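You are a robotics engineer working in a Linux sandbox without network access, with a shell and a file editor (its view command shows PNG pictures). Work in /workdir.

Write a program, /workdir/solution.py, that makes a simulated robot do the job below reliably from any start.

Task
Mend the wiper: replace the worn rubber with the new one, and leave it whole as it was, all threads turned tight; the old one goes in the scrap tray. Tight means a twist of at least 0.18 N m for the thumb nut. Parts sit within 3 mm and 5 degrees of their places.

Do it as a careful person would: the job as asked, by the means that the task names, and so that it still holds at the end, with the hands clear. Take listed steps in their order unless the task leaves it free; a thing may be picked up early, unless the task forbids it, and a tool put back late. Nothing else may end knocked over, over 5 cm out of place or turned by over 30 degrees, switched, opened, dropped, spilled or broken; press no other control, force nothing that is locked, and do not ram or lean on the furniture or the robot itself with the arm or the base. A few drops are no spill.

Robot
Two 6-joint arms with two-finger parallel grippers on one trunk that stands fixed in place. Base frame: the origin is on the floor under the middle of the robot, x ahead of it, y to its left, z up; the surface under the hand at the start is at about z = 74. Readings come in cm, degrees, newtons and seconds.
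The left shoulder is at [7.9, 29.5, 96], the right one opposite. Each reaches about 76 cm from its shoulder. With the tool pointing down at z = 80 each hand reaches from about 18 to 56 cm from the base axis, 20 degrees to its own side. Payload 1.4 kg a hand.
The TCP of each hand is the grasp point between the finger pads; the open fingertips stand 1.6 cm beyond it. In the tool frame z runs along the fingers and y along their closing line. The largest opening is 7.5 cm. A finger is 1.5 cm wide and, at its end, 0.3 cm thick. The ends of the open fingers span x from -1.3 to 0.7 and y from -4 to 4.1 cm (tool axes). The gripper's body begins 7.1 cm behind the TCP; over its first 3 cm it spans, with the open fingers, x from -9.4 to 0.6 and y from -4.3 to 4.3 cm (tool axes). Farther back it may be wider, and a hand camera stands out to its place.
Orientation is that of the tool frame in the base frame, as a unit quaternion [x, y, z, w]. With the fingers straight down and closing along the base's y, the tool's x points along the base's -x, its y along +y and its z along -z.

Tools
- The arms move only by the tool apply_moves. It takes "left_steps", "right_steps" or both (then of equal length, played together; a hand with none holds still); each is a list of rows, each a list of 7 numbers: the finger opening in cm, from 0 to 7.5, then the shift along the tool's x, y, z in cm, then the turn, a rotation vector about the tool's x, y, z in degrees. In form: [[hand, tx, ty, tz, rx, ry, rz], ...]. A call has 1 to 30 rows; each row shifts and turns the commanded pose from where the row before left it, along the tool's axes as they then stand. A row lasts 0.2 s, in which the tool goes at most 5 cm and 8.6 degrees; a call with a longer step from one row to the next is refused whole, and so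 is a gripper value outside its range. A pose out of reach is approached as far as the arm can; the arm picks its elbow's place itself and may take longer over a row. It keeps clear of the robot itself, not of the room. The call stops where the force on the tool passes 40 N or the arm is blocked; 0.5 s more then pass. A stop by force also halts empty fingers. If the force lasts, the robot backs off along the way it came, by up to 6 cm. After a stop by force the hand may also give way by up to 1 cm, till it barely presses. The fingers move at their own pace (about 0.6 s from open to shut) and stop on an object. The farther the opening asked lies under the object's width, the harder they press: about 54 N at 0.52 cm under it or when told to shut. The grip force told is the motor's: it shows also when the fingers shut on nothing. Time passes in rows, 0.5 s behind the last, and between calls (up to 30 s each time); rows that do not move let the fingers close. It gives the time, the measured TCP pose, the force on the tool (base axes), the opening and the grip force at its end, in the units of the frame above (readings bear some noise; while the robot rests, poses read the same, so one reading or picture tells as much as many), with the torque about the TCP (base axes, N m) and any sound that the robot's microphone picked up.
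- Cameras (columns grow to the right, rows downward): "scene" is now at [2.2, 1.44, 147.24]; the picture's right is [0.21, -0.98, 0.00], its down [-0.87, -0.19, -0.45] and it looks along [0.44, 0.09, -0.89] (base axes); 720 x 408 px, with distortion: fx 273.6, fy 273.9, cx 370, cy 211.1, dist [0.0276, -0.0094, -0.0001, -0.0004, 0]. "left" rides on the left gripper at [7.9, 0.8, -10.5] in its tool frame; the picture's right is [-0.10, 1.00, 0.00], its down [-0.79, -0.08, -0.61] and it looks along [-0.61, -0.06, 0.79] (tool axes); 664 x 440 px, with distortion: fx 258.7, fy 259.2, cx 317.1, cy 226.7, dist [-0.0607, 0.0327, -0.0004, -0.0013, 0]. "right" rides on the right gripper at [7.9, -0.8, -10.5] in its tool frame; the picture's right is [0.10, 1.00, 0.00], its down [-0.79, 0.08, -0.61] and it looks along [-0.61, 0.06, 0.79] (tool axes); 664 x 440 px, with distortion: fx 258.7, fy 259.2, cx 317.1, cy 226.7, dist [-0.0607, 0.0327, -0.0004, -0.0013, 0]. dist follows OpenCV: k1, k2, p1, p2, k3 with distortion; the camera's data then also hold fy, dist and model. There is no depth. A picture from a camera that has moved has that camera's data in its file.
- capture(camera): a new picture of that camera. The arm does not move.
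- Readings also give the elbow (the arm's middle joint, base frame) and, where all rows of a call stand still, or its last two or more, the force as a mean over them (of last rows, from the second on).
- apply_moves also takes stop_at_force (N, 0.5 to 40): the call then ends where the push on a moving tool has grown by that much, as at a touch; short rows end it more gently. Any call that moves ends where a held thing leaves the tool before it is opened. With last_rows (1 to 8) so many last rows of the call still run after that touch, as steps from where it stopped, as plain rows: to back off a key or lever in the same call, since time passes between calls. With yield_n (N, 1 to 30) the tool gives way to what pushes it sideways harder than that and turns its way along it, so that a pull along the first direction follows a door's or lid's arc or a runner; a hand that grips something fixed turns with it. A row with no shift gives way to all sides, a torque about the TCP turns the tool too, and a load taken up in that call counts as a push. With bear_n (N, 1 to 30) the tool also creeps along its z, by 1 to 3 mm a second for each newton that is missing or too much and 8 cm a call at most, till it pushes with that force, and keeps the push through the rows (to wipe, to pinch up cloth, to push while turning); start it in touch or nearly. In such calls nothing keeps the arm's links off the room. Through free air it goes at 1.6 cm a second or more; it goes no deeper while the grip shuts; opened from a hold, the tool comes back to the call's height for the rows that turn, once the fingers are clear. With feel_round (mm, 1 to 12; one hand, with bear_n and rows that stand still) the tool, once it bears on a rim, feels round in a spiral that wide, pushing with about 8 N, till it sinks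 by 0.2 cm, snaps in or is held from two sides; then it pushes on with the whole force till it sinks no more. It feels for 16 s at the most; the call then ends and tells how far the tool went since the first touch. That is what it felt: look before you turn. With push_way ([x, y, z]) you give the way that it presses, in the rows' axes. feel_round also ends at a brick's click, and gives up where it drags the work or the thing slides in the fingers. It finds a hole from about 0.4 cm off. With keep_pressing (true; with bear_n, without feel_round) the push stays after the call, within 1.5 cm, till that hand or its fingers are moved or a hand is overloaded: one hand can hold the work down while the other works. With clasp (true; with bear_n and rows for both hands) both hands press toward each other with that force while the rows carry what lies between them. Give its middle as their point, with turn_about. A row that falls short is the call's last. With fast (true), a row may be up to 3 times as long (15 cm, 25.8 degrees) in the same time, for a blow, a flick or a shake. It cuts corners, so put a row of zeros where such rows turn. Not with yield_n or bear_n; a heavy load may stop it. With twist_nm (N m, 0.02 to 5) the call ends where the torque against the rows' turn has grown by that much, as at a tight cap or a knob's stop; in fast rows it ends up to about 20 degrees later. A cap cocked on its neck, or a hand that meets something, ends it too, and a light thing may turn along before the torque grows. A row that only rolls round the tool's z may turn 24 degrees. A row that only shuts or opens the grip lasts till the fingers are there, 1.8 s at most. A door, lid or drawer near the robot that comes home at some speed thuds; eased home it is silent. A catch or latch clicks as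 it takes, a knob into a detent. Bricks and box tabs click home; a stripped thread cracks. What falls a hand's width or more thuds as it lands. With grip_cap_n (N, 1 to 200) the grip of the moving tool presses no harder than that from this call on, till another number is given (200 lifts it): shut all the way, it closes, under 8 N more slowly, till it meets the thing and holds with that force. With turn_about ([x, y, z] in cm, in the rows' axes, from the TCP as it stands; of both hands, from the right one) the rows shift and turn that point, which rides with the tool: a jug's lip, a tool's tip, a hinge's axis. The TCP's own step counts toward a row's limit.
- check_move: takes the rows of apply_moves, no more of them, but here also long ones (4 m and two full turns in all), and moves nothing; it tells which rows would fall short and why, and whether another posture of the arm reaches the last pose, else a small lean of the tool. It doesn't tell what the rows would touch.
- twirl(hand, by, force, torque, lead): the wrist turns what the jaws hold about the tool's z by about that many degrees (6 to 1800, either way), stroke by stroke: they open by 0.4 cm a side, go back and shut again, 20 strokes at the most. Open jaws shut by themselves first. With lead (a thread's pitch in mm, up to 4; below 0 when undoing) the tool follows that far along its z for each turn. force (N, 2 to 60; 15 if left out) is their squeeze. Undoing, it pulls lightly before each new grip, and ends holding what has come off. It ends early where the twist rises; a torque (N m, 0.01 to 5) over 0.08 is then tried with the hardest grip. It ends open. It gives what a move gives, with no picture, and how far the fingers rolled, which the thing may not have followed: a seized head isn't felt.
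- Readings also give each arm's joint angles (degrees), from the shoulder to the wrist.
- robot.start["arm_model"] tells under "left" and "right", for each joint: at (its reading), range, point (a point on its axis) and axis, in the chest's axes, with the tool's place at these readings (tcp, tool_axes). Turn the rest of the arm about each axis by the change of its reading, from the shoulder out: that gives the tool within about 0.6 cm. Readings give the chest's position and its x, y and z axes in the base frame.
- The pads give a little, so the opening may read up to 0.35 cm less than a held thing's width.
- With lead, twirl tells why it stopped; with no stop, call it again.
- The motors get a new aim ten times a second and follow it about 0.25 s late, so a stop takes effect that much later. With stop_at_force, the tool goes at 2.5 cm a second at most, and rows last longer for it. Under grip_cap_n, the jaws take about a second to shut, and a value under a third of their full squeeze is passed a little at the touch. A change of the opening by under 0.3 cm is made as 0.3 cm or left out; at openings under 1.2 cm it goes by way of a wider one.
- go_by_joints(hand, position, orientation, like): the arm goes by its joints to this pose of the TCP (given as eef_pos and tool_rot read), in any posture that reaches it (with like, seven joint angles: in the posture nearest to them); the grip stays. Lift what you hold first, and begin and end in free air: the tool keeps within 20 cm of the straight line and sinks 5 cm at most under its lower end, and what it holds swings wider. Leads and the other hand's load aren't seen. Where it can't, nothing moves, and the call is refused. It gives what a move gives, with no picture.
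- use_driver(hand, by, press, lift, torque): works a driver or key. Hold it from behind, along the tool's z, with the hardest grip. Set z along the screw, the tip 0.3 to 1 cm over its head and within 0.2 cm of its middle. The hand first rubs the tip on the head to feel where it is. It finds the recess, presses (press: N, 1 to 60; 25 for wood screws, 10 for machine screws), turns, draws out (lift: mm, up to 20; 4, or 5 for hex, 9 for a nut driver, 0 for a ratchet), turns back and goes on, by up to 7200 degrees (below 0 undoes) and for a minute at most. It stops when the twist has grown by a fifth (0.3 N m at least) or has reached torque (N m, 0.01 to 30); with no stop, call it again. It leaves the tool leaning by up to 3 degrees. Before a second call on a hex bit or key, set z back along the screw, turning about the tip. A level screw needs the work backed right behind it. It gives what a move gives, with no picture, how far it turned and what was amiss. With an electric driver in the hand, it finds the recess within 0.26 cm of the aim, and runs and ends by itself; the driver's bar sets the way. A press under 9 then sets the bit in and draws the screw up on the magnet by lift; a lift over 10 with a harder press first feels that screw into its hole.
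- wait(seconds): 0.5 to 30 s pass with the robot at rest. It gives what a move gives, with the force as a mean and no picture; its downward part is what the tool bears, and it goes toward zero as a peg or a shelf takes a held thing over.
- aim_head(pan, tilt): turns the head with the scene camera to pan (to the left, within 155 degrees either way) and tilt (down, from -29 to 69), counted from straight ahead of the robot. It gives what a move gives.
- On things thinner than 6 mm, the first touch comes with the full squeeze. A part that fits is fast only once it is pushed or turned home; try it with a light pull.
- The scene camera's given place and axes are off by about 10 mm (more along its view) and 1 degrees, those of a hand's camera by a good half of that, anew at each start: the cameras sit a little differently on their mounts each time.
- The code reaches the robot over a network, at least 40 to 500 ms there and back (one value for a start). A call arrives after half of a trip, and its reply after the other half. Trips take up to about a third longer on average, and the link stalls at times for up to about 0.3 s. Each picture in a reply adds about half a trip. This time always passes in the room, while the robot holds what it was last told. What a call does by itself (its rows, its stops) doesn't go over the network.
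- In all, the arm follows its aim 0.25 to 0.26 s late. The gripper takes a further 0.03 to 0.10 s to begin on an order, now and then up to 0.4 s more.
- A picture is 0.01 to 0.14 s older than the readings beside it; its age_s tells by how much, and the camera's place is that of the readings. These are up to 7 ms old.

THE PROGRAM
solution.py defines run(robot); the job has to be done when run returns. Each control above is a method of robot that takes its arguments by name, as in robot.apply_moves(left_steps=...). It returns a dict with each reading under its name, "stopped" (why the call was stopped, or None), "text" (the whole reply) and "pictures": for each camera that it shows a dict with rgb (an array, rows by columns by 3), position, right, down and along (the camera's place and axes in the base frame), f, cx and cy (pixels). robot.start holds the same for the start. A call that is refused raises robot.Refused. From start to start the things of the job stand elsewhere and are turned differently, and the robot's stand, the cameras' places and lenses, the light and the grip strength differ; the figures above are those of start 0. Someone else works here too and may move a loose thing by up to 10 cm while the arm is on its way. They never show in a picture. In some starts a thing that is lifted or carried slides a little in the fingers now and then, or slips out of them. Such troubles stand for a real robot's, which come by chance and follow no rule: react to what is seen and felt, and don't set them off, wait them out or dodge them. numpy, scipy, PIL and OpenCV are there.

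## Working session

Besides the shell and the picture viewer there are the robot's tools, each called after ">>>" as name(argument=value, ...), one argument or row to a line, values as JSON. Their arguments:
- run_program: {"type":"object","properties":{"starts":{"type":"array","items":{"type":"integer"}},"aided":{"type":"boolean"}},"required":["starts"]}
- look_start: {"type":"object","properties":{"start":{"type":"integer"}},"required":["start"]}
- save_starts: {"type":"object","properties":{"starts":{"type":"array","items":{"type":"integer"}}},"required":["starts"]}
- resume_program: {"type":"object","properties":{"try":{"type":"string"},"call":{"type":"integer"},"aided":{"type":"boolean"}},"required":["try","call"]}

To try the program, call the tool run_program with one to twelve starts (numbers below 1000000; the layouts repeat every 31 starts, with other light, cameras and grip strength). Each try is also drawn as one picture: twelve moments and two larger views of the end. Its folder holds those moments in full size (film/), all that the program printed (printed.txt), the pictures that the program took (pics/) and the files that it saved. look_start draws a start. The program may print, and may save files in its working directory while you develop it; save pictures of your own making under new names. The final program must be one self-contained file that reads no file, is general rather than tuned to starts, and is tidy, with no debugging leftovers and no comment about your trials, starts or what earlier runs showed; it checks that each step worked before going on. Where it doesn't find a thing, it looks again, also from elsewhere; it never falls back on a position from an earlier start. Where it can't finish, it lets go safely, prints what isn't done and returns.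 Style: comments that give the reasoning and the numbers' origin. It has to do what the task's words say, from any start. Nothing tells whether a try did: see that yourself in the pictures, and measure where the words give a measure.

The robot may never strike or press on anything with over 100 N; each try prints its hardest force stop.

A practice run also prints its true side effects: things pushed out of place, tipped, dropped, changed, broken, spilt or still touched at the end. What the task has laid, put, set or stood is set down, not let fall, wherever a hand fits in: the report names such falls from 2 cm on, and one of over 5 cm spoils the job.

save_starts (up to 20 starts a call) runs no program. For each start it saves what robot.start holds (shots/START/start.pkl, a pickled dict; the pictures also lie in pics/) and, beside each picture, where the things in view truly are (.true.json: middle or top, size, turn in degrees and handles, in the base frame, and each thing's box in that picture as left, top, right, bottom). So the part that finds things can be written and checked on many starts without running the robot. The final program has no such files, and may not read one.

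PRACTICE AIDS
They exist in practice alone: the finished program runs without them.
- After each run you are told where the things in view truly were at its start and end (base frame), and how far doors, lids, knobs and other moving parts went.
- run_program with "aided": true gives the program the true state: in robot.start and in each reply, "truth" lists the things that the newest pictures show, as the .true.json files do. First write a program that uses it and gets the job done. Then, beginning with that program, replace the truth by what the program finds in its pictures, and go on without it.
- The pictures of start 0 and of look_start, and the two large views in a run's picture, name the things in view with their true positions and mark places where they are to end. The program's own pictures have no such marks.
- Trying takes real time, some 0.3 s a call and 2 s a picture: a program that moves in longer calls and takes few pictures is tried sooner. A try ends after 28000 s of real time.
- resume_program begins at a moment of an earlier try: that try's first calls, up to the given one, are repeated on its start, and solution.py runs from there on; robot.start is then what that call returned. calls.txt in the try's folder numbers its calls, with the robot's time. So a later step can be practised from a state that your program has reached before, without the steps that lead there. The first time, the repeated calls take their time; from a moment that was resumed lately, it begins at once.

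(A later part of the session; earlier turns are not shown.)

```bash
cd /workdir; ls runs | tail -6; for s in 3 12 18 21; do echo "#### $s"; grep -E "==|TROUBLE|DROPPED|GAVE|   >|twists|left [0-9]|peck" runs/051_start$s/notes.txt | grep -v "==" | cut -c1-150 | awk '!seen[substr($0,10,60)]++' | head -40; done
```

```text
049_start29
050_start29
051_start12
051_start18
051_start21
051_start3
#### 3
249|478 TROUBLE Stuck('the left hand has missed the wiper') take:1183 < take_off_strip:1550 < take_off_bar:1558
283|530 TROUBLE Stuck('the wiper is no longer where it was') take:1174 < take_off_strip:1550 < take_off_bar:1558
299|553 GAVE UP
#### 12
24|35 TROUBLE Stuck('the wiper is no longer where it was') take:1174 < slide_wiper:1400 < bring_wiper:1428
348|613 peck [0.7 0. ] 0.05 5 [-0.13 -0.06  0.05  0.17  0.07  0.14]
358|628 peck [0. 0.] -0.74 4 [ 0.13 -0.21 -0.74 -0.53 -0.62  0.07]
388|674 peck [0.7 0. ] 0.14 3 [ 0.08 -0.06  0.14  0.23  0.3  -0.11]
403|694 peck [0. 0.] -0.57 9 [-0.06 -0.09 -0.57  0.07  0.73 -0.04]
434|738 peck [0.7 0. ] 0.04 3 [ 0.05 -0.03  0.04  0.78  0.36 -0.07]
449|755 peck [0. 0.] -0.07 9 [ 0.05 -0.01 -0.07  0.77  0.46  2.02]
455|764 peck [-0.05  0.04] -0.48 5 [ 0.07  0.14 -0.48  1.2   0.42  2.31]
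498|869 left 255
519|892 twists [0.02 0.06 0.01 0.09 0.06 0.07 0.06 0.06 0.05 0.08 0.03 0.06 0.11 0.24 0.37 0.4 ] most 860 w 2.31
548|932 peck [0.7 0. ] 0.05 3 [0.01 0.   0.05 0.64 0.25 1.5 ]
559|945 peck [0. 0.] -0.36 5 [ 0.    0.11 -0.36  1.29  0.72  3.52]
602|1051 left 252
625|1074 twists [0.04 0.07 0.06 0.03 0.04 0.06 0.04 0.07 0.04 0.08 0.08 0.17 0.21 0.12 0.17 0.25 0.05 0.06 0.31] most 860 w 2.31
633|1084 twists [0.32 0.34 0.51] most 848 w 2.42
649|1104 twists [0.3  0.36 0.33] most 348 w 2.35
666|1127 twists [0.23 0.32 0.35 0.39] most 344 w 2.31
676|1146 TROUBLE Stuck('the wiper is no longer where it was') take:1174 < slide_wiper:1400 < return_wiper:1688
711|1228 GAVE UP
#### 18
310|638 TROUBLE Stuck('the fingers have not come down beside the new rubber') touch_down:1195 < take:1177 < pick_up_for:1281 < pick_up:1298 < fit_stri
395|791 peck [0.7 0. ] 0.05 2 [-0.06  0.03  0.05 -0.12 -0.1  -0.01]
409|817 peck [0. 0.] -0.49 8 [ 0.1  -0.1  -0.49  0.26 -1.    0.06]
440|873 peck [0.7 0. ] 0.19 4 [ 0.11  0.03  0.19 -0.08 -0.29 -0.26]
451|891 peck [0. 0.] -0.72 5 [-0.08 -0.06 -0.72 -0.18  0.67 -0.12]
482|944 peck [0.7 0. ] -0.01 4 [ 0.13 -0.05 -0.01  0.52  0.29  0.37]
490|956 peck [0. 0.] -0.49 2 [ 0.08  0.14 -0.49  1.29 -0.18  1.59]
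531|1072 left 251
550|1098 twists [0.08 0.06 0.04 0.08 0.09 0.06 0.06 0.02 0.07 0.08 0.04 0.05 0.08 0.15 0.31] most 856 w 2.32
561|1113 twists [0.23 0.24 0.31 0.27 0.4  0.47] most 832 w 2.34
591|1162 peck [0.7 0. ] -0.09 3 [ 0.09 -0.   -0.09  1.36 -0.04  4.03]
600|1175 peck [0. 0.] -0.02 3 [ 0.12 -0.05 -0.02  1.03  0.07  1.81]
602|1180 peck [-0.05  0.04] -0.01 1 [ 0.02 -0.   -0.01  1.09  0.    1.75]
614|1199 peck [ 0.01 -0.09] -0.33 11 [ 0.06  0.   -0.33  1.49  0.38  0.6 ]
659|1320 left 248
681|1351 twists [0.11 0.09 0.08 0.09 0.06 0.04 0.03 0.05 0.02 0.04 0.06 0.19 0.13 0.08 0.13 0.2  0.31] most 856 w 2.32
693|1368 twists [0.2  0.27 0.31 0.41 0.41] most 836 w 2.34
714|1401 twists [0.26 0.19 0.06 0.05 0.63 0.63] most 324 w 2.32
734|1432 twists [0.29 0.23 0.13 0.02 0.6  0.55] most 324 w 2.32
#### 21
352|685 peck [0.7 0. ] 0.07 2 [-0.05 -0.05  0.07 -0.14 -0.53  0.15]
364|707 peck [0. 0.] -0.04 6 [-0.04 -0.01 -0.04  0.17 -0.48 -0.01]
372|719 peck [-0.05  0.04] -0.57 7 [ 0.2  -0.04 -0.57  0.03 -1.05 -0.01]
401|770 peck [0.7 0. ] 0.14 2 [-0.02  0.08  0.14 -0.12 -0.31  0.08]
413|789 peck [0. 0.] -0.46 6 [-0.07 -0.06 -0.46  0.03  0.48 -0.04]
443|838 peck [0.7 0. ] -0.05 3 [ 0.1  -0.02 -0.05  1.54 -0.19  3.4 ]
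454|853 peck [0. 0.] -0.47 5 [ 0.01  0.07 -0.47  1.11  0.25  2.2 ]
499|971 left 248
519|997 twists [0.06 0.04 0.04 0.06 0.1  0.07 0.05 0.07 0.07 0.14 0.11 0.09 0.21 0.26 0.4  0.47] most 872 w 2.32
548|1043 peck [0.7 0. ] -0.01 3 [ 0.05  0.03 -0.01  0.93  0.37  2.35]
556|1054 peck [0. 0.] -0.45 2 [-0.01  0.1  -0.45  1.28 -0.05  2.02]
598|1168 left 253
618|1194 twists [0.09 0.05 0.06 0.11 0.08 0.09 0.03 0.06 0.06 0.07 0.05 0.18 0.11 0.14 0.11 0.37] most 860 w 2.32
628|1207 twists [0.24 0.25 0.31 0.33 0.39] most 840 w 2.42
649|1237 twists [0.17 0.14 0.18 0.48 0.25 0.42 0.34] most 332 w 2.46
665|1263 twists [0.07 0.64 0.68] most 336 w 2.32
```

```bash
cd /workdir && ls && ls src dev runs | head -100 && wc -l src/*.py
```

```text
dev
pics
runs
shots
solution.py
src
start0
dev:
__pycache__
a1.py
a2.py
a3.py
arm1.py
arm2.py
arm3.py
base.py
build.py
bundle.py
calib.py
calib2.py
draw.py
ed.py
exp1.py
finger.pkl
finger2.pkl
fingerfit.py
fingerfit2.py
harness.py
kin.py
layouts.py
lint.py
mont.py
mountfit.py
off.py
p4_old.py
plot.py
show.py
show2.py
sol.py
t_mount.py
t_nut.py
t_occ.py
t_plan.py
vis0.py
vis1.py

runs:
003_start10
004_start10
005_start10
006_start1
006_start10
006_start2
007_start1
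007_start10
007_start2
008_start1
008_start10
009_start1
009_start10
010_start10
011_start10
012_start10
012_start3
013_start10
014_start10
015_start10
015_start17
015_start20
015_start28
015_start41
016_start10
017_start10
018_start10
019_start10
020_start10
021_start10
022_start10
023_start10
024_start10
024_start17
024_start20
024_start28
025_start10
026_start10
027_start10
028_start10
029_start10
030_start10
031_start10
032_start10
033_start10
034_start0
034_start14
034_start18
034_start2
034_start25
034_start27
034_start29
034_start4
034_start5
034_start6
034_start7
034_start9
035_start29
036_start29
037_start29
  107 src/p0_geometry.py
  238 src/p1_camera.py
  291 src/p2_things.py
  309 src/p3_arm.py
  369 src/p4_job.py
  407 src/p5_job.py
 1721 total
```

```bash
cd /workdir && cat src/p0_geometry.py src/p1_camera.py
```

```text
"""Mend the wiper: swap its worn rubber for the new one and screw it together again.

Units are cm, degrees, N and N m. Poses are 4 x 4 matrices, in the base frame unless named
otherwise. The wiper's own frame lies on the table midway between its two studs: x runs along
the wiper, y points to its grip and z up. The rubbers and the clamp bar carry that same frame
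with them, so a part is in its place when its pose equals the wiper's.
"""
import itertools

import cv2
import numpy as np
from scipy.optimize import least_squares
from scipy.spatial.transform import Rotation

TABLE = 74.0        # height of the table top, from the robot's description


class Stuck(Exception):
    """A step has gone wrong; the text says how."""


# ---------------------------------------------------------------------------------------------
# Poses
# ---------------------------------------------------------------------------------------------

def rotation(vector):
    """Rotation matrix of a rotation vector in degrees."""
    return cv2.Rodrigues(np.radians(np.asarray(vector, float)))[0]


def rotation_vector(R):
    return np.degrees(Rotation.from_matrix(R).as_rotvec())


def frame(R=np.eye(3), p=(0, 0, 0)):
    T = np.eye(4)
    T[:3, :3], T[:3, 3] = R, p
    return T


def shift(x=0, y=0, z=0):
    return frame(p=(x, y, z))


def turn(x=0, y=0, z=0):
    return frame(rotation((x, y, z)))


def inverse(T):
    return frame(T[:3, :3].T, -T[:3, :3].T @ T[:3, 3])


def apply(T, points):
    return np.asarray(points, float) @ T[:3, :3].T + T[:3, 3]


def from_vector(x):
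    """Pose of six numbers: a shift and a rotation vector."""
    return frame(rotation(x[3:]), x[:3])


def to_vector(T):
    return np.r_[T[:3, 3], rotation_vector(T[:3, :3])]


def gap(A, B):
    """Shift and turn, in base axes, that lead from pose A to pose B."""
    return np.r_[B[:3, 3] - A[:3, 3], rotation_vector(B[:3, :3] @ A[:3, :3].T)]


def moved(A, g):
    """Pose A after the shift and turn g, in base axes."""
    return frame(rotation(g[3:]) @ A[:3, :3], A[:3, 3] + g[:3])


def raised(T, dz):
    return shift(z=dz) @ T


def wrap(angle):
    return (angle + 180) % 360 - 180


def yaw_of(T):
    """Heading of a pose, read from its y axis; for a tool that is the closing line."""
    return np.degrees(np.arctan2(-T[0, 1], T[1, 1]))


def tilt_of(T):
    return np.degrees(np.arccos(min(1.0, abs(T[2, 2]))))


def lying(p, yaw):
    return frame(rotation((0, 0, yaw)), p)


def levelled(T):
    return lying(T[:3, 3], yaw_of(T))


def down(p, yaw, pitch=0, lean=0):
    """Tool pose with the fingers down. At yaw 0 the camera is on the robot's side of them.

    Pitch tips the tool about its closing line (below 0 the fingers point away from the camera,
    which gains reach); lean tips it sideways.
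    """
    return lying(p, yaw) @ turn(y=180) @ turn(x=lean) @ turn(y=pitch)


# ---------------------------------------------------------------------------------------------
# Pictures, and fitting the edges of a known shape to them
# ---------------------------------------------------------------------------------------------

class View:
    """A picture with its camera's lens and pose."""

    def __init__(self, picture, camera=None):
        self.image = picture["rgb"].astype(np.float32)
        axes = np.array([picture["right"], picture["down"], picture["along"]]).T
        told = frame(Rotation.from_matrix(axes).as_matrix(), picture["position"])
        self.camera = told if camera is None else camera
        self.focal = np.array([picture["f"], picture.get("fy", picture["f"])])
        self.centre = np.array([picture["cx"], picture["cy"]])
        self.distortion = np.array(picture.get("dist", np.zeros(5)), float)
        self.usable = np.zeros(self.image.shape[:2], bool)
        self.usable[4:-4, 4:-4] = True

    def pixels(self, pose, points):
        """Pixels of points given in the frame `pose`; those far out of sight land outside."""
        return self.through_lens(apply(inverse(self.camera) @ pose, points))

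    def through_lens(self, points):
        x, y = np.moveaxis(points[..., :2] / np.maximum(points[..., 2:], 0.01), -1, 0)
        k1, k2, p1, p2, k3 = self.distortion
        r = np.minimum(x * x + y * y, 3.0)      # the lens's polynomial ends with the picture
        return np.stack([x * k + 2 * p1 * x * y + p2 * (r + 2 * x * x),
                         y * k + p1 * (r + 2 * y * y) + 2 * p2 * x * y], -1) * self.focal + self.centre

    def shows(self, uv):
        height, width = self.usable.shape
        return self.usable[np.clip(uv[..., 1], 0, height - 1).astype(int),
                           np.clip(uv[..., 0], 0, width - 1).astype(int)]

    def hide(self, pose, box):
        """Leave out the pixels that a box at this pose covers."""
        points = list(itertools.product(np.linspace(*box[:, 0], 12), *box.T[1:]))
        outline = cv2.convexHull(self.pixels(pose, points).round().astype(np.int32))
        mask = cv2.fillConvexPoly(np.zeros(self.usable.shape, np.uint8), outline, 1)
        self.usable &= cv2.dilate(mask, np.ones((9, 9), np.uint8)) == 0

    def sample(self, uv, image=None):
        uv = np.clip(uv, -10, 5000).astype(np.float32)
        return cv2.remap(self.image if image is None else image, uv[..., 0], uv[..., 1],
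                         cv2.INTER_CUBIC, borderMode=cv2.BORDER_REPLICATE)

    def crossings(self, uv, normal, reach, colour):
        """Along each normal, where the image falls most steeply in the given colour.

        A colour of zeros takes any change. Returns the offsets in pixels, and which were found.
        """
        s = np.arange(-reach - 1, reach + 1.01, 0.5)
        across, along = s[None, :, None] * normal[:, None], normal[:, None, ::-1] * [-1, 1]
        profile = sum(self.sample(uv[:, None] + across + k * along) for k in (-1, 0, 1)) / 3
        change, s = (profile[:, :-3] - profile[:, 3:]) / 1.5, (s[:-3] + s[3:]) / 2
        colour = np.broadcast_to(colour, (len(uv), 3))
        slope = np.where(colour.any(1)[:, None], np.einsum("ijk,ik->ij", change, colour),
                         np.linalg.norm(change, axis=2) / np.sqrt(3))
        inner = slope[:, 1:-1]
        peak = (inner >= slope[:, :-2]) & (inner > slope[:, 2:]) & (inner > 0)
        merit = np.sqrt(np.where(peak, inner, 0)) * np.exp(-0.5 * (s[1:-1] / reach) ** 2)
        k, i = merit.argmax(1) + 1, np.arange(len(uv))
        before, at, after = slope[i, k - 1], slope[i, k], slope[i, k + 1]
        offset = s[k] + 0.25 * (before - after) / np.minimum(before - 2 * at + after, -1e-6)
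        return offset, peak.any(1) & (at > 3)       # 3 levels a pixel stand clear of the grain


# An edge is a row of 13 numbers: a point, the edge's direction, the direction that leads off the
# thing, the colour in which the thing stands out from what lies beside it, and the number of the
# loose part that it belongs to (0 for none).
PLAY = (0.08, 0.08, 0.6)     # how far a loose part lies off in x, y and yaw: its holes' clearance


def segment(a, b, outward, colour, spacing=0.5):
    a, b = np.array(a, float), np.array(b, float)
    n = max(2, int(np.linalg.norm(b - a) / spacing))
    points = a + ((np.arange(n) + 0.5) / n)[:, None] * (b - a)
    return np.c_[points, np.tile(np.r_[b - a, outward, colour, 0], (n, 1))]


def circle(centre, radius, colour, n):
    angle = np.arange(n) * 2 * np.pi / n
    c, s, zero = np.cos(angle), np.sin(angle), np.zeros(n)
    return np.c_[centre + radius * np.c_[c, s, zero], -s, c, zero, c, s, zero,
                 np.tile(colour, (n, 1)), zero]


def loose(edges, part):
    return np.c_[edges[:, :12], np.full(len(edges), part)]


def with_play(edges, play):
    """The edges with the two loose parts shifted and turned by these six numbers."""
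    x, y, yaw = np.r_[0, 0, 0, play].reshape(3, 3)[edges[:, 12].astype(int)].T
    edges = edges.copy()
    edges[:, :2] += np.c_[x, y] + np.radians(yaw)[:, None] * edges[:, 1::-1] * [-1, 1]
    return edges


def top_edges(box, colour):
    (x0, y0, _), (x1, y1, z) = box
    return np.vstack([segment((x0, y0, z), (x1, y0, z), (0, -1, 0), colour),
                      segment((x0, y1, z), (x1, y1, z), (0, 1, 0), colour),
                      segment((x0, y0, z), (x0, y1, z), (-1, 0, 0), colour, 0.3),
                      segment((x1, y0, z), (x1, y1, z), (1, 0, 0), colour, 0.3)])


def silhouette(box, eye, colour):
    """The edges of a box that part a face turned to the eye from one turned away."""
    edges = []
    for i, sj, sk in itertools.product(range(3), (0, 1), (0, 1)):
        j, k = (i + 1) % 3, (i + 2) % 3
        a, outward = box[0].copy(), np.zeros(3)
        a[j], a[k], outward[j], outward[k] = box[sj, j], box[sk, k], 2 * sj - 1, 2 * sk - 1
        b = a.copy()
        b[i] = box[1, i]
        facing = (eye - a) * outward > 0
        if facing[j] != facing[k]:
            edges.append(segment(a, b, outward, colour, 0.5 if i == 0 else 0.3))
    return np.vstack(edges)


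def unhidden(edges, eye, boxes):
    """The edges that none of the boxes hides from the eye."""
    for box in boxes:
        ray = eye - edges[:, :3]
        t = (box[:, None] - edges[:, :3]) / np.where(np.abs(ray) < 1e-9, 1e-9, ray)
        enter, leave = t.min(0).max(1), t.max(0).min(1)
        edges = edges[~((leave > enter + 1e-4) & (leave > 0.01) & (enter < 1))]
    return edges


def projected(view, pose, edges):
    """Pixels of the edge points, and there the unit normals that lead off the thing."""
    uv = view.pixels(pose, edges[:, :3])
    along = view.pixels(pose, edges[:, :3] + 1e-3 * edges[:, 3:6]) - uv
    off = view.pixels(pose, edges[:, :3] + 1e-2 * edges[:, 6:9]) - uv
    normal = along[:, ::-1] * [1, -1] / (np.linalg.norm(along, axis=1)[:, None] + 1e-12)
    return uv, normal * np.where((normal * off).sum(1) < 0, -1, 1)[:, None]


class Fit:
    """The pose at which a shape's edges fall on the edges in a view.

    `shape(eye)` gives the edges to be seen from an eye in the shape's frame, `spread` how far
    the pose may lie from the guess (shift and turn, in its own axes). `share` is the part of the
    edge points that found their edge.
    """

    def __init__(self, view, shape, guess, spread, reaches=(8, 6, 4, 3, 2, 2, 1.5), begin=(0, 0, 0)):
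        def pixels(x):
            return view.pixels(guess @ from_vector(x[:6]), with_play(edges, x[6:])[:, :3])

        x, prior = np.r_[begin, np.zeros(9)], np.diag(1 / np.r_[spread, PLAY, PLAY] ** 2)
        self.pose, self.share, self.merit = guess, 0.0, 0.0
        self.count, self.play = 0, np.zeros(6)   #DEV
        for reach in reaches:
            pose = guess @ from_vector(x[:6])
            edges = shape((inverse(pose) @ view.camera)[:3, 3])
            edges = edges[view.shows(pixels(x))]
            if len(edges) < 8:
                return
            uv, normal = projected(view, pose, with_play(edges, x[6:]))
            J = np.array([((pixels(x + d) - uv) * normal).sum(1) / 1e-3 for d in 1e-3 * np.eye(12)]).T
            offset, found = view.crossings(uv, normal, reach, edges[:, 9:12])
            step, scale = np.zeros(12), max(0.4, reach / 4)
            for _ in range(4):      # neighbouring points err together, so each counts as 1.4 px off
                weight = found / (1 + ((offset - J @ step) / scale) ** 2) / max(1.4, scale) ** 2
                certainty = J.T @ (J * weight[:, None]) + prior
                step = np.linalg.solve(certainty, J.T @ (weight * offset) - prior @ x)
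            x += step
        good = found & (np.abs(offset - J @ step) < 0.8)
        self.pose, self.covariance = guess @ from_vector(x[:6]), np.linalg.inv(certainty)[:6, :6]
        self.share, self.merit = good.mean(), good.mean() * good.sum()
        self.count, self.play = good.sum(), x[6:]   #DEV


def scan(view, shape, guess, span, swing):
    """Of level poses round the guess, the one at which the shape's edges meet most contrast."""
    edges = shape((inverse(guess) @ view.camera)[:3, 3])
    light = cv2.GaussianBlur(np.log(view.image.mean(2) + 10), (0, 0), 1.0)
    steps, best = np.arange(-span, span + 0.01, 0.05 + span / 50), (-1, guess)
    shifts = np.array(list(itertools.product(steps, steps, [0])))
    for yaw in np.arange(-swing, swing + 0.01, 0.5 + swing / 20):
        pose = guess @ turn(z=yaw)
        normal, uv = projected(view, pose, edges)[1], view.pixels(pose, edges[:, :3] + shifts[:, None])
        contrast = np.abs(view.sample(uv + normal, light) - view.sample(uv - normal, light))
        score = (np.sqrt(np.minimum(contrast, 0.15)) * view.shows(uv)).sum(1)
        if score.max() > best[0]:
            best = (score.max(), pose @ shift(*shifts[score.argmax()]))
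    return best[1]


# A finger's outline as the hand's camera sees it, measured in its pictures: tool axes, with y
# counted from the finger's pad.
FINGER = np.array([[-3.985, 0.172, -2.331], [-1.758, 0.02, 0.128], [-0.465, 0.013, 1.537],
                   [0.544, 0.022, 1.565], [0.637, 0.265, 1.556], [0.623, 0.763, -1.161],
                   [0.62, 2.295, -4.808]])


def hand_outline(view, mount, width):
    """The pixels that the gripper itself covers, with a margin."""
    mask, to_camera = np.zeros(view.usable.shape, np.uint8), inverse(mount)
    finger = np.vstack([[-8, 0, -4], FINGER, [0.6, 3, -6.5]]) + [0, width / 2, 0]
    finger = np.vstack([finger, [0.6, 0, -6.5], [-8, 0, -6.5]])
    for side in (1, -1):
        uv = view.through_lens(apply(to_camera, finger * [1, side, 1]))
        cv2.fillPoly(mask, [uv.round().astype(np.int32)], 1)
    mask[int(view.through_lens(apply(to_camera, [0.6, 0, -5.8]))[1]):] = 1
    return cv2.dilate(mask, np.ones((7, 7), np.uint8)) > 0


def fit_mount(picture, mount, width):
    """The camera's true pose on the hand, from where it sees the fingers; and the fit's share."""
    view, edges = View(picture, mount), []
    for side in (1, -1):
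        outline = (FINGER + [0, width / 2, 0]) * [1, side, 1]
        for a, b, n in zip(outline[:-1], outline[1:], (10, 6, 4, 2, 8, 10)):
            points = a + np.linspace(0.15, 0.85, n)[:, None] * (b - a)
            outward = side * np.cross(b - a, a - mount[:3, 3])
            edges.append(np.c_[points, np.tile(np.r_[b - a, outward, DARKER, 0], (n, 1))])
    edges = np.vstack(edges)
    edges[:, :3] = apply(inverse(mount), edges[:, :3])
    edges[:, 3:6], edges[:, 6:9] = edges[:, 3:6] @ mount[:3, :3], edges[:, 6:9] @ mount[:3, :3]

    # The camera may sit 5 mm off, which is many pixels: first try shifts all round.
    light = cv2.GaussianBlur(np.log(view.image.max(2) + 10), (0, 0), 1.5)
    side_way = np.arange(-2, 2.01, 0.12)
    shifts = np.array(list(itertools.product(side_way, side_way, np.arange(-2.4, 2.41, 0.3))))
    normal, uv = projected(view, mount, edges)[1], view.through_lens(edges[:, :3] + shifts[:, None])
    step = view.sample(uv + 2.5 * normal, light) - view.sample(uv - 2.5 * normal, light)
    begin = shifts[np.clip(step, -0.3, 0.5).mean(1).argmax()]
    fit = Fit(view, lambda eye: edges, mount, (0.13, 0.13, 0.26, 0.2, 0.2, 0.2),
              (5, 3, 3, 2, 2, 1.5), begin)
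    return mount @ inverse(fit.pose) @ mount, fit.share
```

```bash
cd /workdir && cat src/p2_things.py
```

```text
# ---------------------------------------------------------------------------------------------
# The things of the job
# ---------------------------------------------------------------------------------------------

# Sizes in the wiper's frame, measured in the pictures; a box is its two opposite corners.
RUBBER = np.array([[-11, -3.2, 0.6], [11, 1.3, 1.5]])
BAR = np.array([[-11, -1.09, 1.5], [11, 1.09, 2.5]])
PLATE = np.array([[-11, -1.6, 0], [11, 3.7, 0.6]])
GRIP = np.array([[-11, 3.7, 0], [11, 7.6, 3.0]])
WHOLE = np.array([[-11, -3.2, 0], [11, 7.6, 4.0]])
TRAY = np.array([[-13, -5, 0], [13, 5, 2.2]])
BOARD = np.array([[-12.5, -7, 0], [12.5, 7, 0.6]])
NUT = np.array([[-1.25, -1.25, 0], [1.25, 1.25, 1.5]])  # in its own frame
NUT_HEAD = (0.53, 1.5)                                  # under its head it is narrower
STUDS = (-6, 6)
STUD_TOP, STUD_RADIUS = 3.6, 0.29
TRAY_FLOOR = 0.4

# Weights of red, green and blue in which each thing stands out from what lies beside it.
ORANGE, GREEN, YELLOW = np.array([1, 0, -1]), np.array([-1, 1, 0]), np.array([0.3, 0.7, -1])
NAVY, DARKER, ANY = np.array([-1, 0, 0.6]), -np.ones(3) / 3, np.zeros(3)


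def nut_edges(eye, foot=np.zeros(3)):
    """The outline of a nut's head, and its bore. Brass mirrors, so it may be light or dark."""
    lower, upper = (circle(foot + [0, 0, z], NUT[1, 0], ANY, 24) for z in NUT_HEAD)
    facing = ((eye - upper[:, :3]) * upper[:, 6:9]).sum(1) > 0
    return np.vstack([upper[~facing], lower[facing], circle(foot + [0, 0, NUT[1, 2]], 0.3, -YELLOW, 8)])


def stud_edges(eye, u, foot):
    """The outline of a stud from the height `foot` up. Bare steel may be light or dark."""
    toward = eye[:2] - [u, 0]
    side = np.r_[-toward[1], toward[0], 0] / (np.linalg.norm(toward) + 1e-9)
    rim = circle((u, 0, STUD_TOP - 0.05), STUD_RADIUS, ANY, 14)
    return np.vstack([rim[rim[:, 6:8] @ toward < 0]] + [
        segment([u, 0, foot] + STUD_RADIUS * s, [u, 0, STUD_TOP] + STUD_RADIUS * s, s, ANY, 0.25)
        for s in (side, -side)])


def hole_edges(box, radius, colour):
    return np.vstack([circle((u, 0, box[1, 2]), radius, colour, 16) for u in STUDS])


class Thing:
    """Something on the table: its box, its colour, and where it was last seen."""
    lopsided = False        # whether it differs from itself turned half round

    def __init__(self, name, box, colour):
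        self.name, self.box, self.colour, self.pose = name, box, colour, None
        self.fallen = False     # it may lie aslant, or on top of something

    @property
    def corners(self):
        return list(itertools.product(*self.box.T))

    @property
    def width(self):
        return np.ptp(self.box[:, 1])

    @property
    def middle(self):
        return apply(self.pose, self.box.mean(0))

    @property
    def patches(self):
        return [(self.colour, self.box)]

    @property
    def face(self):
        """Height of the coloured face over the table."""
        return self.box[1, 2] - self.box[0, 2]

    def gripped(self, width):
        """Its shape in jaws that read this width."""
        return self.shape

    def on_table(self, p, yaw):
        return lying((p[0], p[1], TABLE - self.box[0, 2]), yaw)

    def laid(self, pose):
        return self.on_table(pose[:2, 3], yaw_of(pose))

    def yaws(self, around, span, step):
        """The headings that a search has to try."""
        return around + np.arange(-span, span + 1, step)

    def fitting_grasp(self, arm):
        """Square across the middle with the fingertips level with the underside, and turned so
        that the arm can hold it over the wiper at the work place."""
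        return down((0, self.box.mean(0)[1], self.box[0, 2] + FINGERTIP), 0 if arm.side > 0 else 180)

    def reversed(self, pose):
        """The pose that fills the same box the other way round."""
        middle = self.box.mean(0)[1]
        return pose @ shift(y=middle) @ turn(z=180) @ shift(y=-middle)


class Rubber(Thing):
    lopsided = True

    def __init__(self, name, colour, contrast):
        super().__init__(name, RUBBER, colour)
        self.contrast = contrast

    def shape(self, eye):
        return np.vstack([self.outline(eye), hole_edges(RUBBER, 0.35, -self.contrast)])

    def gripped(self, width):
        """Rubber gives in the jaws: it narrows to their reading and the 0.07 cm that the pads give."""
        def shape(eye):
            edges, middle = self.shape(eye), RUBBER.mean(0)[1]
            edges[:, 1] = middle + (edges[:, 1] - middle) * (width + 0.07) / np.ptp(RUBBER[:, 1])
            return edges
        return shape

    def outline(self, eye):
        """The new rubber's sides are as green as its top; the worn one's are nearly black."""
        if self.colour == "green":
            return silhouette(RUBBER, eye, self.contrast)
        return top_edges(RUBBER, self.contrast)


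class Bar(Thing):
    def __init__(self):
        super().__init__("clamp bar", BAR, "navy")

    def shape(self, eye):
        # Against the light its top turns pale, so its edges may go either way.
        return np.vstack([silhouette(BAR, eye, ANY), hole_edges(BAR, 0.385, ANY)])


class Nut(Thing):
    def __init__(self):
        super().__init__("thumb nut", NUT, "brass")

    def shape(self, eye):
        return nut_edges(eye)

    def yaws(self, around, span, step):
        return [around]

    def fitting_grasp(self, arm):
        return down((0, 0, FINGERTIP), 0)


class Tray(Thing):
    def __init__(self):
        super().__init__("scrap tray", TRAY, "red")

    def shape(self, eye):
        return silhouette(TRAY, eye, np.array([1, -1, 0]))


class Wiper(Thing):
    """The handle with whatever is on it; `nuts` tells how far over the bar each nut sits."""

    def __init__(self, rubber):
        super().__init__("wiper", WHOLE, None)
        self.rubber, self.bar, self.nuts = rubber, True, {u: 0.0 for u in STUDS}

    @property
    def patches(self):
        if not self.bar:
            return self.rubber.patches if self.rubber else []
        lip = np.array([RUBBER[0], [RUBBER[1, 0], BAR[0, 1], RUBBER[1, 2]]])
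        return [(self.rubber.colour, lip), ("navy or brass", BAR)]

    @property
    def face(self):
        return 2.0 if self.bar else RUBBER[1, 2]

    def add(self, strip):
        self.bar, self.rubber = (True, self.rubber) if isinstance(strip, Bar) else (False, strip)

    def remove(self, strip):
        self.bar, self.rubber = False, self.rubber if isinstance(strip, Bar) else None

    def yaws(self, around, span, step):
        """Without the bar its colours look the same turned half round."""
        return super().yaws(around, span if self.bar else min(span, 60), step)

    def shape(self, eye):
        feet = [np.array([u, 0, BAR[1, 2] + lift]) for u, lift in self.nuts.items()]
        if self.rubber is None:
            edges = np.vstack([top_edges(PLATE, ANY)] + [stud_edges(eye, u, PLATE[1, 2]) for u in STUDS])
            return unhidden(edges[edges[:, 1] < PLATE[1, 1] - 0.2], eye, [GRIP])
        slack = self.rubber.colour == "green" or len(self.nuts) < 2     # once opened, the strips have play
        edges = loose(self.rubber.outline(eye), slack)
        if self.bar:
            colour = NAVY - GREEN * (self.rubber.colour == "green")
            edges = np.vstack([edges[edges[:, 1] < BAR[0, 1] - 0.2],
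                               loose(silhouette(BAR, eye, colour), 2 * slack)])
        edges = unhidden(edges, eye, [GRIP] + [BAR] * self.bar + [NUT + foot for foot in feet])
        top = BAR[1, 2] if self.bar else RUBBER[1, 2]
        return np.vstack([edges] + [nut_edges(eye, foot) for foot in feet]
                         + [stud_edges(eye, u, top) for u in STUDS if u not in self.nuts])


def clearance(box, poses, others):
    """For a box at each of the poses, its distance to the nearest of the other things."""
    (x0, y0, _), (x1, y1, _) = box
    points = [(x, y, 0) for x in np.linspace(x0, x1, 2 + int((x1 - x0) / 2))
              for y in np.linspace(y0, y1, 2 + int((y1 - y0) / 2))]
    points, least = np.array([apply(pose, points) for pose in poses]), np.full(len(poses), np.inf)
    for other in others:
        local = apply(inverse(levelled(other.pose)), points)[..., :2]
        beyond = np.maximum(other.box[0, :2] - local, local - other.box[1, :2])
        distance = np.linalg.norm(np.maximum(beyond, 0), axis=-1) + np.minimum(beyond.max(-1), 0)
        least = np.minimum(least, distance.min(1))
    return least


# --- searching the table from above ---

CELL = 0.25
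PLAN_X = np.arange(14, 76, CELL)        # ends before the leaflet, whose drawings have the same colours
PLAN_Y = np.arange(-56, 56, CELL)


def ramp(value, low, high):
    return np.clip((value - low) / (high - low), 0, 1)


class Plan:
    """A view redrawn from straight above at one height, as maps of how much each cell has of
    each thing's colour. Colours count relative to the table's, which cancels light and tint."""

    def __init__(self, view, height):
        x, y = np.meshgrid(PLAN_X, PLAN_Y, indexing="ij")
        uv = view.pixels(np.eye(4), np.stack([x, y, np.full_like(x, TABLE + height)], -1))
        self.seen = view.shows(uv)
        level = np.log(np.maximum(view.sample(uv, cv2.GaussianBlur(view.image, (0, 0), 0.7)), 0) + 6)
        maps = np.stack([level[..., 0] - level[..., 1], level[..., 2] - level[..., 1], level[..., 1]], -1)
        plain = self.seen & (np.abs(maps[..., :2]).max(-1) < 0.25)
        if plain.sum() > 100:
            plain &= maps[..., 2] > np.percentile(maps[plain, 2], 70) - 0.5
            maps -= np.median(maps[plain], axis=0)
        red, blue, light = np.moveaxis(maps, -1, 0)     # logarithms: red and blue over green, green
        self.light = light
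        self.colours = {
            "green": ramp(-red, 0.2, 0.45),
            "red": ramp(red, 0.45, 0.7) * ramp(blue + 0.5 * red, 0.0, 0.2),
            "orange": ramp(red, 0.2, 0.34) * ramp(-blue - 0.4 * red, 0.0, 0.12),
            "brass": ramp(-blue - 1.3 * np.abs(red), 0.15, 0.4),
            "navy": ramp(-light, 0.2, 0.5) * ramp(blue - red, 0.06, 0.18) * ramp(red, -0.3, -0.2),
        }
        self.colours["navy or brass"] = np.maximum(self.colours["navy"], self.colours["brass"])
        wood = ramp(red, 0.05, 0.11) * ramp(-blue, 0.1, 0.18) * ramp(-red, -0.32, -0.24)
        self.colours["wood or green"] = np.maximum(wood, self.colours["green"])

    def near_edge(self):
        """The x at which the table ends towards the robot: there the whole row turns dark."""
        rows = np.median(self.light[:, np.abs(PLAN_Y) < 30], axis=1)
        steps = np.flatnonzero((rows[4:] - rows[:-4] > 0.2) & (PLAN_X[4:] < 30))
        return PLAN_X[steps.max() + 2] if len(steps) else PLAN_X[0]

    def search(self, patches, yaws, near=None, avoid=()):
        """Best place for a pattern of (colour, box) patches: its score (1 at best), x and y, yaw.

        A patch gains where it covers its colour, and loses where it covers another or where its
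        colour goes on beyond it. What is out of sight counts neither way. With `near`, only
        places count that a thing may have been moved to from there.
        """
        half = int((max(np.abs(box[:, :2]).max() for _, box in patches) * 1.15 + 1.5) / CELL)
        grid = np.stack(np.meshgrid(*[np.arange(-half, half + 1) * CELL] * 2, indexing="ij"), -1)
        allowed = np.ones(self.seen.shape, bool) if near is None else \
            np.hypot(PLAN_X[:, None] - near[0], PLAN_Y - near[1]) < 15
        for place in avoid:
            allowed &= np.hypot(PLAN_X[:, None] - place[0], PLAN_Y - place[1]) > 4.5
        best = (-1.0, (0, 0), 0)
        for yaw in yaws:
            local, score, area = grid @ rotation((0, 0, yaw))[:2, :2], 0, 0
            for colour, box in patches:
                beyond = np.maximum(box[0, :2] - local, local - box[1, :2]).max(-1)
                inside, around = ramp(-beyond, -CELL / 2, CELL / 2), (beyond > 0.3) & (beyond < 1.3)
                has = (self.colours[colour] * self.seen).astype(np.float32)
                score = score + self.correlate(has, 1.4 * inside - 0.5 * around) \
                    - self.correlate(self.seen, 0.4 * inside)
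                area += inside.sum()
            i, j = np.unravel_index(np.where(allowed, score, -np.inf).argmax(), score.shape)
            if score[i, j] / area > best[0]:
                best = (score[i, j] / area, (PLAN_X[i], PLAN_Y[j]), yaw)
        return best

    @staticmethod
    def correlate(image, kernel):
        return cv2.filter2D(image.astype(np.float32), -1, kernel.astype(np.float32),
                            borderType=cv2.BORDER_CONSTANT)
```

```bash
cd /workdir && cat src/p3_arm.py
```

```text
# ---------------------------------------------------------------------------------------------
# Arms
# ---------------------------------------------------------------------------------------------

JOINTS = [0, 1, 3, 4, 5, 6]      # the third reading belongs to a joint that this arm lacks
ELBOW, ROLL = 2, 5

# The joints as measured on this robot, in degrees of command ahead of the reading.
SAG = np.array([0, -0.17, -0.2, 0, 0, -0.08])               # middle of the friction band
SLIDING = np.array([0.36, 1.3, 0.75, 0.8, 0.6, 0.58])       # lead that keeps a joint going
BREAKAWAY = np.array([0.52, 1.45, 1.05, 0.95, 0.88, 0.8])   # lead that starts it
PULSE_GAIN = np.array([0.55, 1.1, 1.0, 0.8, 0.7, 0.7])      # travel per degree of lead beyond that
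LEAST_STEP = np.array([0.06, 0.15, 0.25, 0.1, 0.08, 0.08])  # scatter of the smallest step
STIFFNESS = np.array([1.4, 1.4, 1.4, 0.175, 0.175, 0.175])  # N m per degree
JOINT_SETS = [np.array(s, bool) for s in itertools.product((0, 1), repeat=6) if any(s)]

FINGERTIP = 1.6     # the fingertips stand this far beyond the TCP
HOVER = 0.5         # a landing starts this high, clear of the heights' errors
WIDE_OPEN = 7.5
FULL_GRIP = 200     # the grip cap that lifts the cap


class Arm:
    """One arm, steered in joint space.

    Its joints are soft, stick by a degree or so, and read some degrees off their true angles.
    So the arm keeps a model of itself with these offsets, plans joint angles with it, leads each
    joint by its friction, and turns the result into rows. `pose` is the tool's true pose as far
    as the model knows it.
    """

    def __init__(self, robot, name):
        self.robot, self.name = robot, name
        self.side = 1 if name == "left" else -1
        model, chest = robot.start["arm_model"][name], np.array(robot.start["chest position"])
        self.zero = np.array(model["at"])[JOINTS]
        self.limits = np.array(model["range"])[JOINTS]
        self.points = np.array(model["point"])[JOINTS] + chest
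        self.axes = np.array(model["axis"])[JOINTS]
        self.axes /= np.linalg.norm(self.axes, axis=1)[:, None]
        self.home = frame(Rotation.from_matrix(np.array(model["tool_axes"]).T).as_matrix(),
                          np.array(model["tcp"]) + chest)
        self.base = self.points[0, :2]
        self.hand_length = np.linalg.norm(self.home[:3, 3] - self.points[3])
        self.offsets, self.rise = np.zeros(6), 0.0      # true angles and height over the read ones
        self.read(robot.start)
        self.aim_q, self.aim_pose = self.q, self.chain(self.q)[0]    # what the motors were told
        self.anchored = self.parked = False
        self.load = self.held = None        # the thing carried, and its pose in the tool's frame
        self.opening = WIDE_OPEN
        self.mount = inverse(self.aim_pose) @ View(robot.start["pictures"][name]).camera

    # --- kinematics ---

    def chain(self, q):
        """Tool pose at these joint angles, and its Jacobian (cm and degrees per degree)."""
        T, axes, points = np.eye(4), [], []
        for axis, point, angle in zip(self.axes, self.points, q - self.zero):
            axes.append(T[:3, :3] @ axis)
            points.append(apply(T, point))
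            R = rotation(axis * angle)
            T = T @ frame(R, point - R @ point)
        T = T @ self.home
        linear = np.radians(np.cross(axes, T[:3, 3] - np.array(points)))
        return T, np.vstack([linear.T, np.array(axes).T])

    def fk(self, q):
        return raised(self.chain(q + self.offsets)[0], self.rise)

    def jacobian(self, q):
        return self.chain(q + self.offsets)[1]

    def ik(self, T, q):
        q = np.array(q, float)
        for _ in range(25):
            A, J = self.chain(q + self.offsets)
            error = gap(raised(A, self.rise), T)
            if np.abs(error).max() < 1e-3:
                break
            step = np.linalg.solve(J.T @ J + 1e-5 * np.eye(6), J.T @ error)
            q += step * min(1, 20 / np.abs(step).max())
        return q

    def bearing(self, p):
        return np.degrees(np.arctan2(p[1] - self.base[1], p[0] - self.base[0]))

    def posture(self, T, roll=None):
        """Elbow-up joint angles for a pose with the fingers roughly down."""
        bearing = self.bearing(T[:2, 3])
        if roll is None:
            roll = self.side * wrap(yaw_of(T) - bearing)
        return self.ik(T, [-self.side * bearing, 30, 100, 50, 90, roll])

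    def reaches(self, T, elbow=48):
        """Whether the pose leaves room for the joint offsets, with the elbow bent this much."""
        q = self.posture(T)
        inside = (q > self.limits[:, 0] + 5).all() and (q < self.limits[:, 1] - 5).all()
        return inside and q[ELBOW] > elbow and np.abs(gap(self.fk(q), T)).max() < 0.05

    def yaw_at_roll(self, p, roll, pitch=0):
        """The tool's yaw at point p when the last joint stands at `roll`."""
        yaw = self.bearing(p) + self.side * roll
        for _ in range(5):
            yaw += 0.9 * self.side * (roll - self.posture(down(p, yaw, pitch), roll)[ROLL])
        return yaw

    def way(self, q, T, step, swing):
        """Poses from the joint angles q to T that turn the way round which the last joint allows.

        It is the wrist that goes straight, for that keeps the whole way within reach.
        """
        A, change = self.fk(q), self.posture(T) - q
        yaw = self.side * (change[ROLL] - change[0])
        g = gap(A, frame(rotation((0, 0, -yaw)) @ T[:3, :3], T[:3, 3]))
        n = max(1, int(np.ceil(max(np.linalg.norm(g[:3]) / step,
                                   (abs(yaw) + np.linalg.norm(g[3:])) / swing))))
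        poses = []
        for t in np.arange(1, n + 1) / n:
            pose = moved(moved(A, g * t), np.r_[0, 0, 0, 0, 0, yaw * t])
            pose[:2, 3] += self.hand_length * (pose[:2, 2] - (1 - t) * A[:2, 2] - t * T[:2, 2])
            poses.append(pose)
        return poses

    # --- readings and rows ---

    def read(self, reply):
        """Take in a reply. The TCP reads finer than the joints do, so it refines their angles."""
        q = np.array(reply[self.name + "_joint angles"])[JOINTS]
        told = frame(Rotation.from_quat(reply[self.name + "_tool_rot"]).as_matrix(),
                     reply[self.name + "_eef_pos"])
        T, J = self.chain(q)
        weight = np.array([100, 100, 100, 15, 15, 15])      # inverse rounding of the readings
        self.q = q + np.linalg.lstsq(np.vstack([J * weight[:, None], 25 * np.eye(6)]),
                                     np.r_[gap(T, told) * weight, np.zeros(6)], rcond=None)[0]
        self.width = reply[self.name + "_gripper_width"]
        self.twist = reply[self.name + "_moment"][2]
        return reply

    @property
    def pose(self):
        return self.fk(self.q)

    def play(self, aims, **options):
        """Send joint aims as rows, one aim a row. Returns whether all of them ran."""
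        aims = np.array(aims)
        if (aims < self.limits[:, 0]).any() or (aims > self.limits[:, 1]).any():
            raise Stuck(f"the {self.name} arm cannot reach that far")
        for first in range(0, len(aims), 30):
            rows = []
            for q in aims[first:first + 30]:
                # Rows count to 0.01 and add up, so the aim is tracked as rounded.
                step = to_vector(inverse(self.aim_pose) @ self.chain(q)[0]).round(2)
                rows.append([float(self.opening), *step.tolist()])
                self.aim_q, self.aim_pose = q, self.aim_pose @ from_vector(step)
            reply = self.read(self.robot.apply_moves(**{self.name + "_steps": rows}, **options))
            if reply["stopped"] or "out of reach" in reply["text"]:
                self.aim_q, self.aim_pose = self.q, self.chain(self.q)[0]
                self.anchored = False
                if self.load:
                    raise Stuck(f"the {self.name} hand is stopped or has lost the {self.load.name}")
                return False
        return True

    def anchor(self):
        """After a stop the motors' aim is only roughly known; a pose in the base frame fixes it."""
        q = self.ik(raised(self.pose, 0.5), self.q)
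        T = self.chain(q)[0]
        position = T[:3, 3].round(2)
        quaternion = Rotation.from_matrix(T[:3, :3]).as_quat().round(3)
        try:
            self.read(self.robot.go_by_joints(hand=self.name, position=position.tolist(),
                                              orientation=quaternion.tolist()))
        except self.robot.Refused:
            return
        self.aim_q, self.aim_pose = q, frame(Rotation.from_quat(quaternion).as_matrix(), position)
        self.anchored = True

    # --- moves ---

    def ease(self, aims):
        """Play the aims, slowly where the arm is nearly straight: with the elbow under 45 degrees
        the forearm falls behind its reading, by centimetres, if it turns over 10 degrees a second."""
        eased = [self.aim_q]
        for q in aims:
            last = eased[-1]
            most = np.interp(min(q[ELBOW], last[ELBOW]), (38, 55), (2, 14))      # degrees a row
            n = max(1, int(np.ceil(abs(q[ELBOW] - last[ELBOW]) / most)))
            eased += [last + (q - last) * t for t in np.arange(1, n + 1) / n]
        return self.play(eased[1:], fast=True)

    def move(self, *poses, step=3.0):
        """Through free air by straight lines; good to about a centimetre."""
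        aims = [self.aim_q]
        for T in poses:
            for A in self.way(aims[-1], T, step, 4 * step):
                aims.append(self.ik(A, aims[-1]))
        return self.ease(aims[1:])

    def follow(self, poses, press=0.0, rest=True):
        """Along a path with each joint led by its friction; good to 1 or 2 mm.

        `press` is a downward force. It is made of joint torques, because a lower aim would
        also bend the soft wrist sideways.
        """
        q, goal, lead, aims = self.q, self.q, np.zeros(6), []
        for T in poses:
            q = self.ik(T, q)
            going = np.abs(q - goal) > 0.6 * LEAST_STEP
            lead = np.where(going, np.sign(q - goal), lead)
            goal = np.where(going, q, goal)
            torque = -press * np.degrees(self.jacobian(q)[2]) / 100
            aims.append(goal + SAG + lead * SLIDING + torque / STIFFNESS)
        if rest:
            aims += [aims[-1], q + SAG]
        return self.ease(aims)

    def glide(self, T, step=0.4, **options):
        return self.follow(self.way(self.q, T, step, 7.5 * step), **options)

    def relax(self):
        """Aim where the arm is: it stops pushing, and its links no longer bend."""
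        self.play([self.q + SAG], fast=True)

    def open(self, width):
        self.opening = width
        self.play([self.aim_q])

    def grip(self, force=FULL_GRIP):
        self.opening = 0.0
        self.play([self.aim_q], grip_cap_n=force)

    def trim(self, miss, tries=10):
        """Pulse single joints until every entry of miss(q) lies within 1.

        A sticking joint cannot creep, but a short lead beyond its breakaway makes it jump by a
        known amount. Each jump scatters, so as few joints as will do are used.
        """
        breakaway, joints = np.array([BREAKAWAY, BREAKAWAY]), np.arange(6)
        for _ in range(tries):
            q, error = self.q, miss(self.q)
            if np.abs(error).max() < 1:
                return True
            J = np.array([(error - miss(q + d)) / 0.02 for d in 0.02 * np.eye(6)]).T
            leverage, plans = (J ** 2).sum(0), []
            for used in JOINT_SETS:
                A, step = J[:, used], np.zeros(6)
                step[used] = np.linalg.solve(A.T @ A + np.diag(0.02 * leverage[used] + 0.05),
                                             A.T @ error)
                scatter = (leverage * (LEAST_STEP ** 2 + (0.15 * step) ** 2))[used].sum()
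                plans.append((((error - J @ step) ** 2).sum() + scatter, step))
            step = min(plans, key=lambda plan: plan[0])[1]
            sign, size, upward = np.sign(step), np.abs(step), (step > 0).astype(int)
            lead = breakaway[upward, joints] + size + np.minimum(size, 1.5) * (0.9 / PULSE_GAIN - 1)
            self.play([q + SAG + sign * lead] * 2 + [q + SAG + step], fast=True)
            # Friction differs from place to place: learn from how far each joint went.
            went = (self.q - q) * sign
            better = np.clip(0.5 * (0.9 * size - went) / PULSE_GAIN, -0.25, 0.25)
            breakaway[upward, joints] += np.abs(sign) * np.where(went < 0.3 * size,
                                                                 0.15 * BREAKAWAY, better)
        return np.abs(miss(self.q)).max() < 1

    def settle(self, T, within):
        """Bring the tool to T; `within` holds the tolerances of shift and turn in base axes."""
        return self.trim(lambda q: gap(self.fk(q), T) / within)

    def nod(self, dz):
        """Lower or lift the tool by the shoulder alone. The other joints stay stuck as they
        are, which makes this the arm's one move that repeats to a few tenths of a millimetre."""
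        q, step = self.q, np.zeros(6)
        step[1] = dz / self.jacobian(q)[2, 1]
        lead, n = np.sign(step) * SLIDING, int(np.ceil(abs(dz) / 0.2))
        aims = [q + SAG + lead + step * t for t in np.arange(1, n + 1) / n]
        self.play(aims + [aims[-1], q + SAG + step], fast=True)

    def poise(self, held, goal, hover, within):
        """Hover where a nod takes the frame `held` (in the tool's frame) to the pose `goal`."""
        def height(q):
            return (self.fk(q) @ held)[2, 3]

        def miss(q):
            landed, tick = q.copy(), np.array([0, 0.1, 0, 0, 0, 0])
            for _ in range(2):
                z = height(landed)
                landed += tick * (goal[2, 3] - z) / (height(landed + tick) - z)
            error = gap(self.fk(landed) @ held, goal)
            error[2] = goal[2, 3] + hover - height(q)
            return error / within
        return self.trim(miss)

    def land(self, held, goal, within, press=4.0):
        """Nod the frame `held` down on the goal and so far beyond that it presses with this force
        if something is there. Returns the height over the goal at which it came to rest."""
        self.poise(held, goal, HOVER, within)
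        lever = self.jacobian(self.q)[2, 1]
        depth = press * np.degrees(lever) / 100 / STIFFNESS[1] * lever
        self.nod(goal[2, 3] - depth - (self.pose @ held)[2, 3])
        return (self.pose @ held)[2, 3] - goal[2, 3]

    # --- the hand's camera ---

    def picture(self):
        return self.robot.capture(camera=self.name)["pictures"][self.name]

    def look(self):
        view = View(self.picture(), self.pose @ self.mount)
        view.usable &= ~hand_outline(view, self.mount, self.width)
        return view
```

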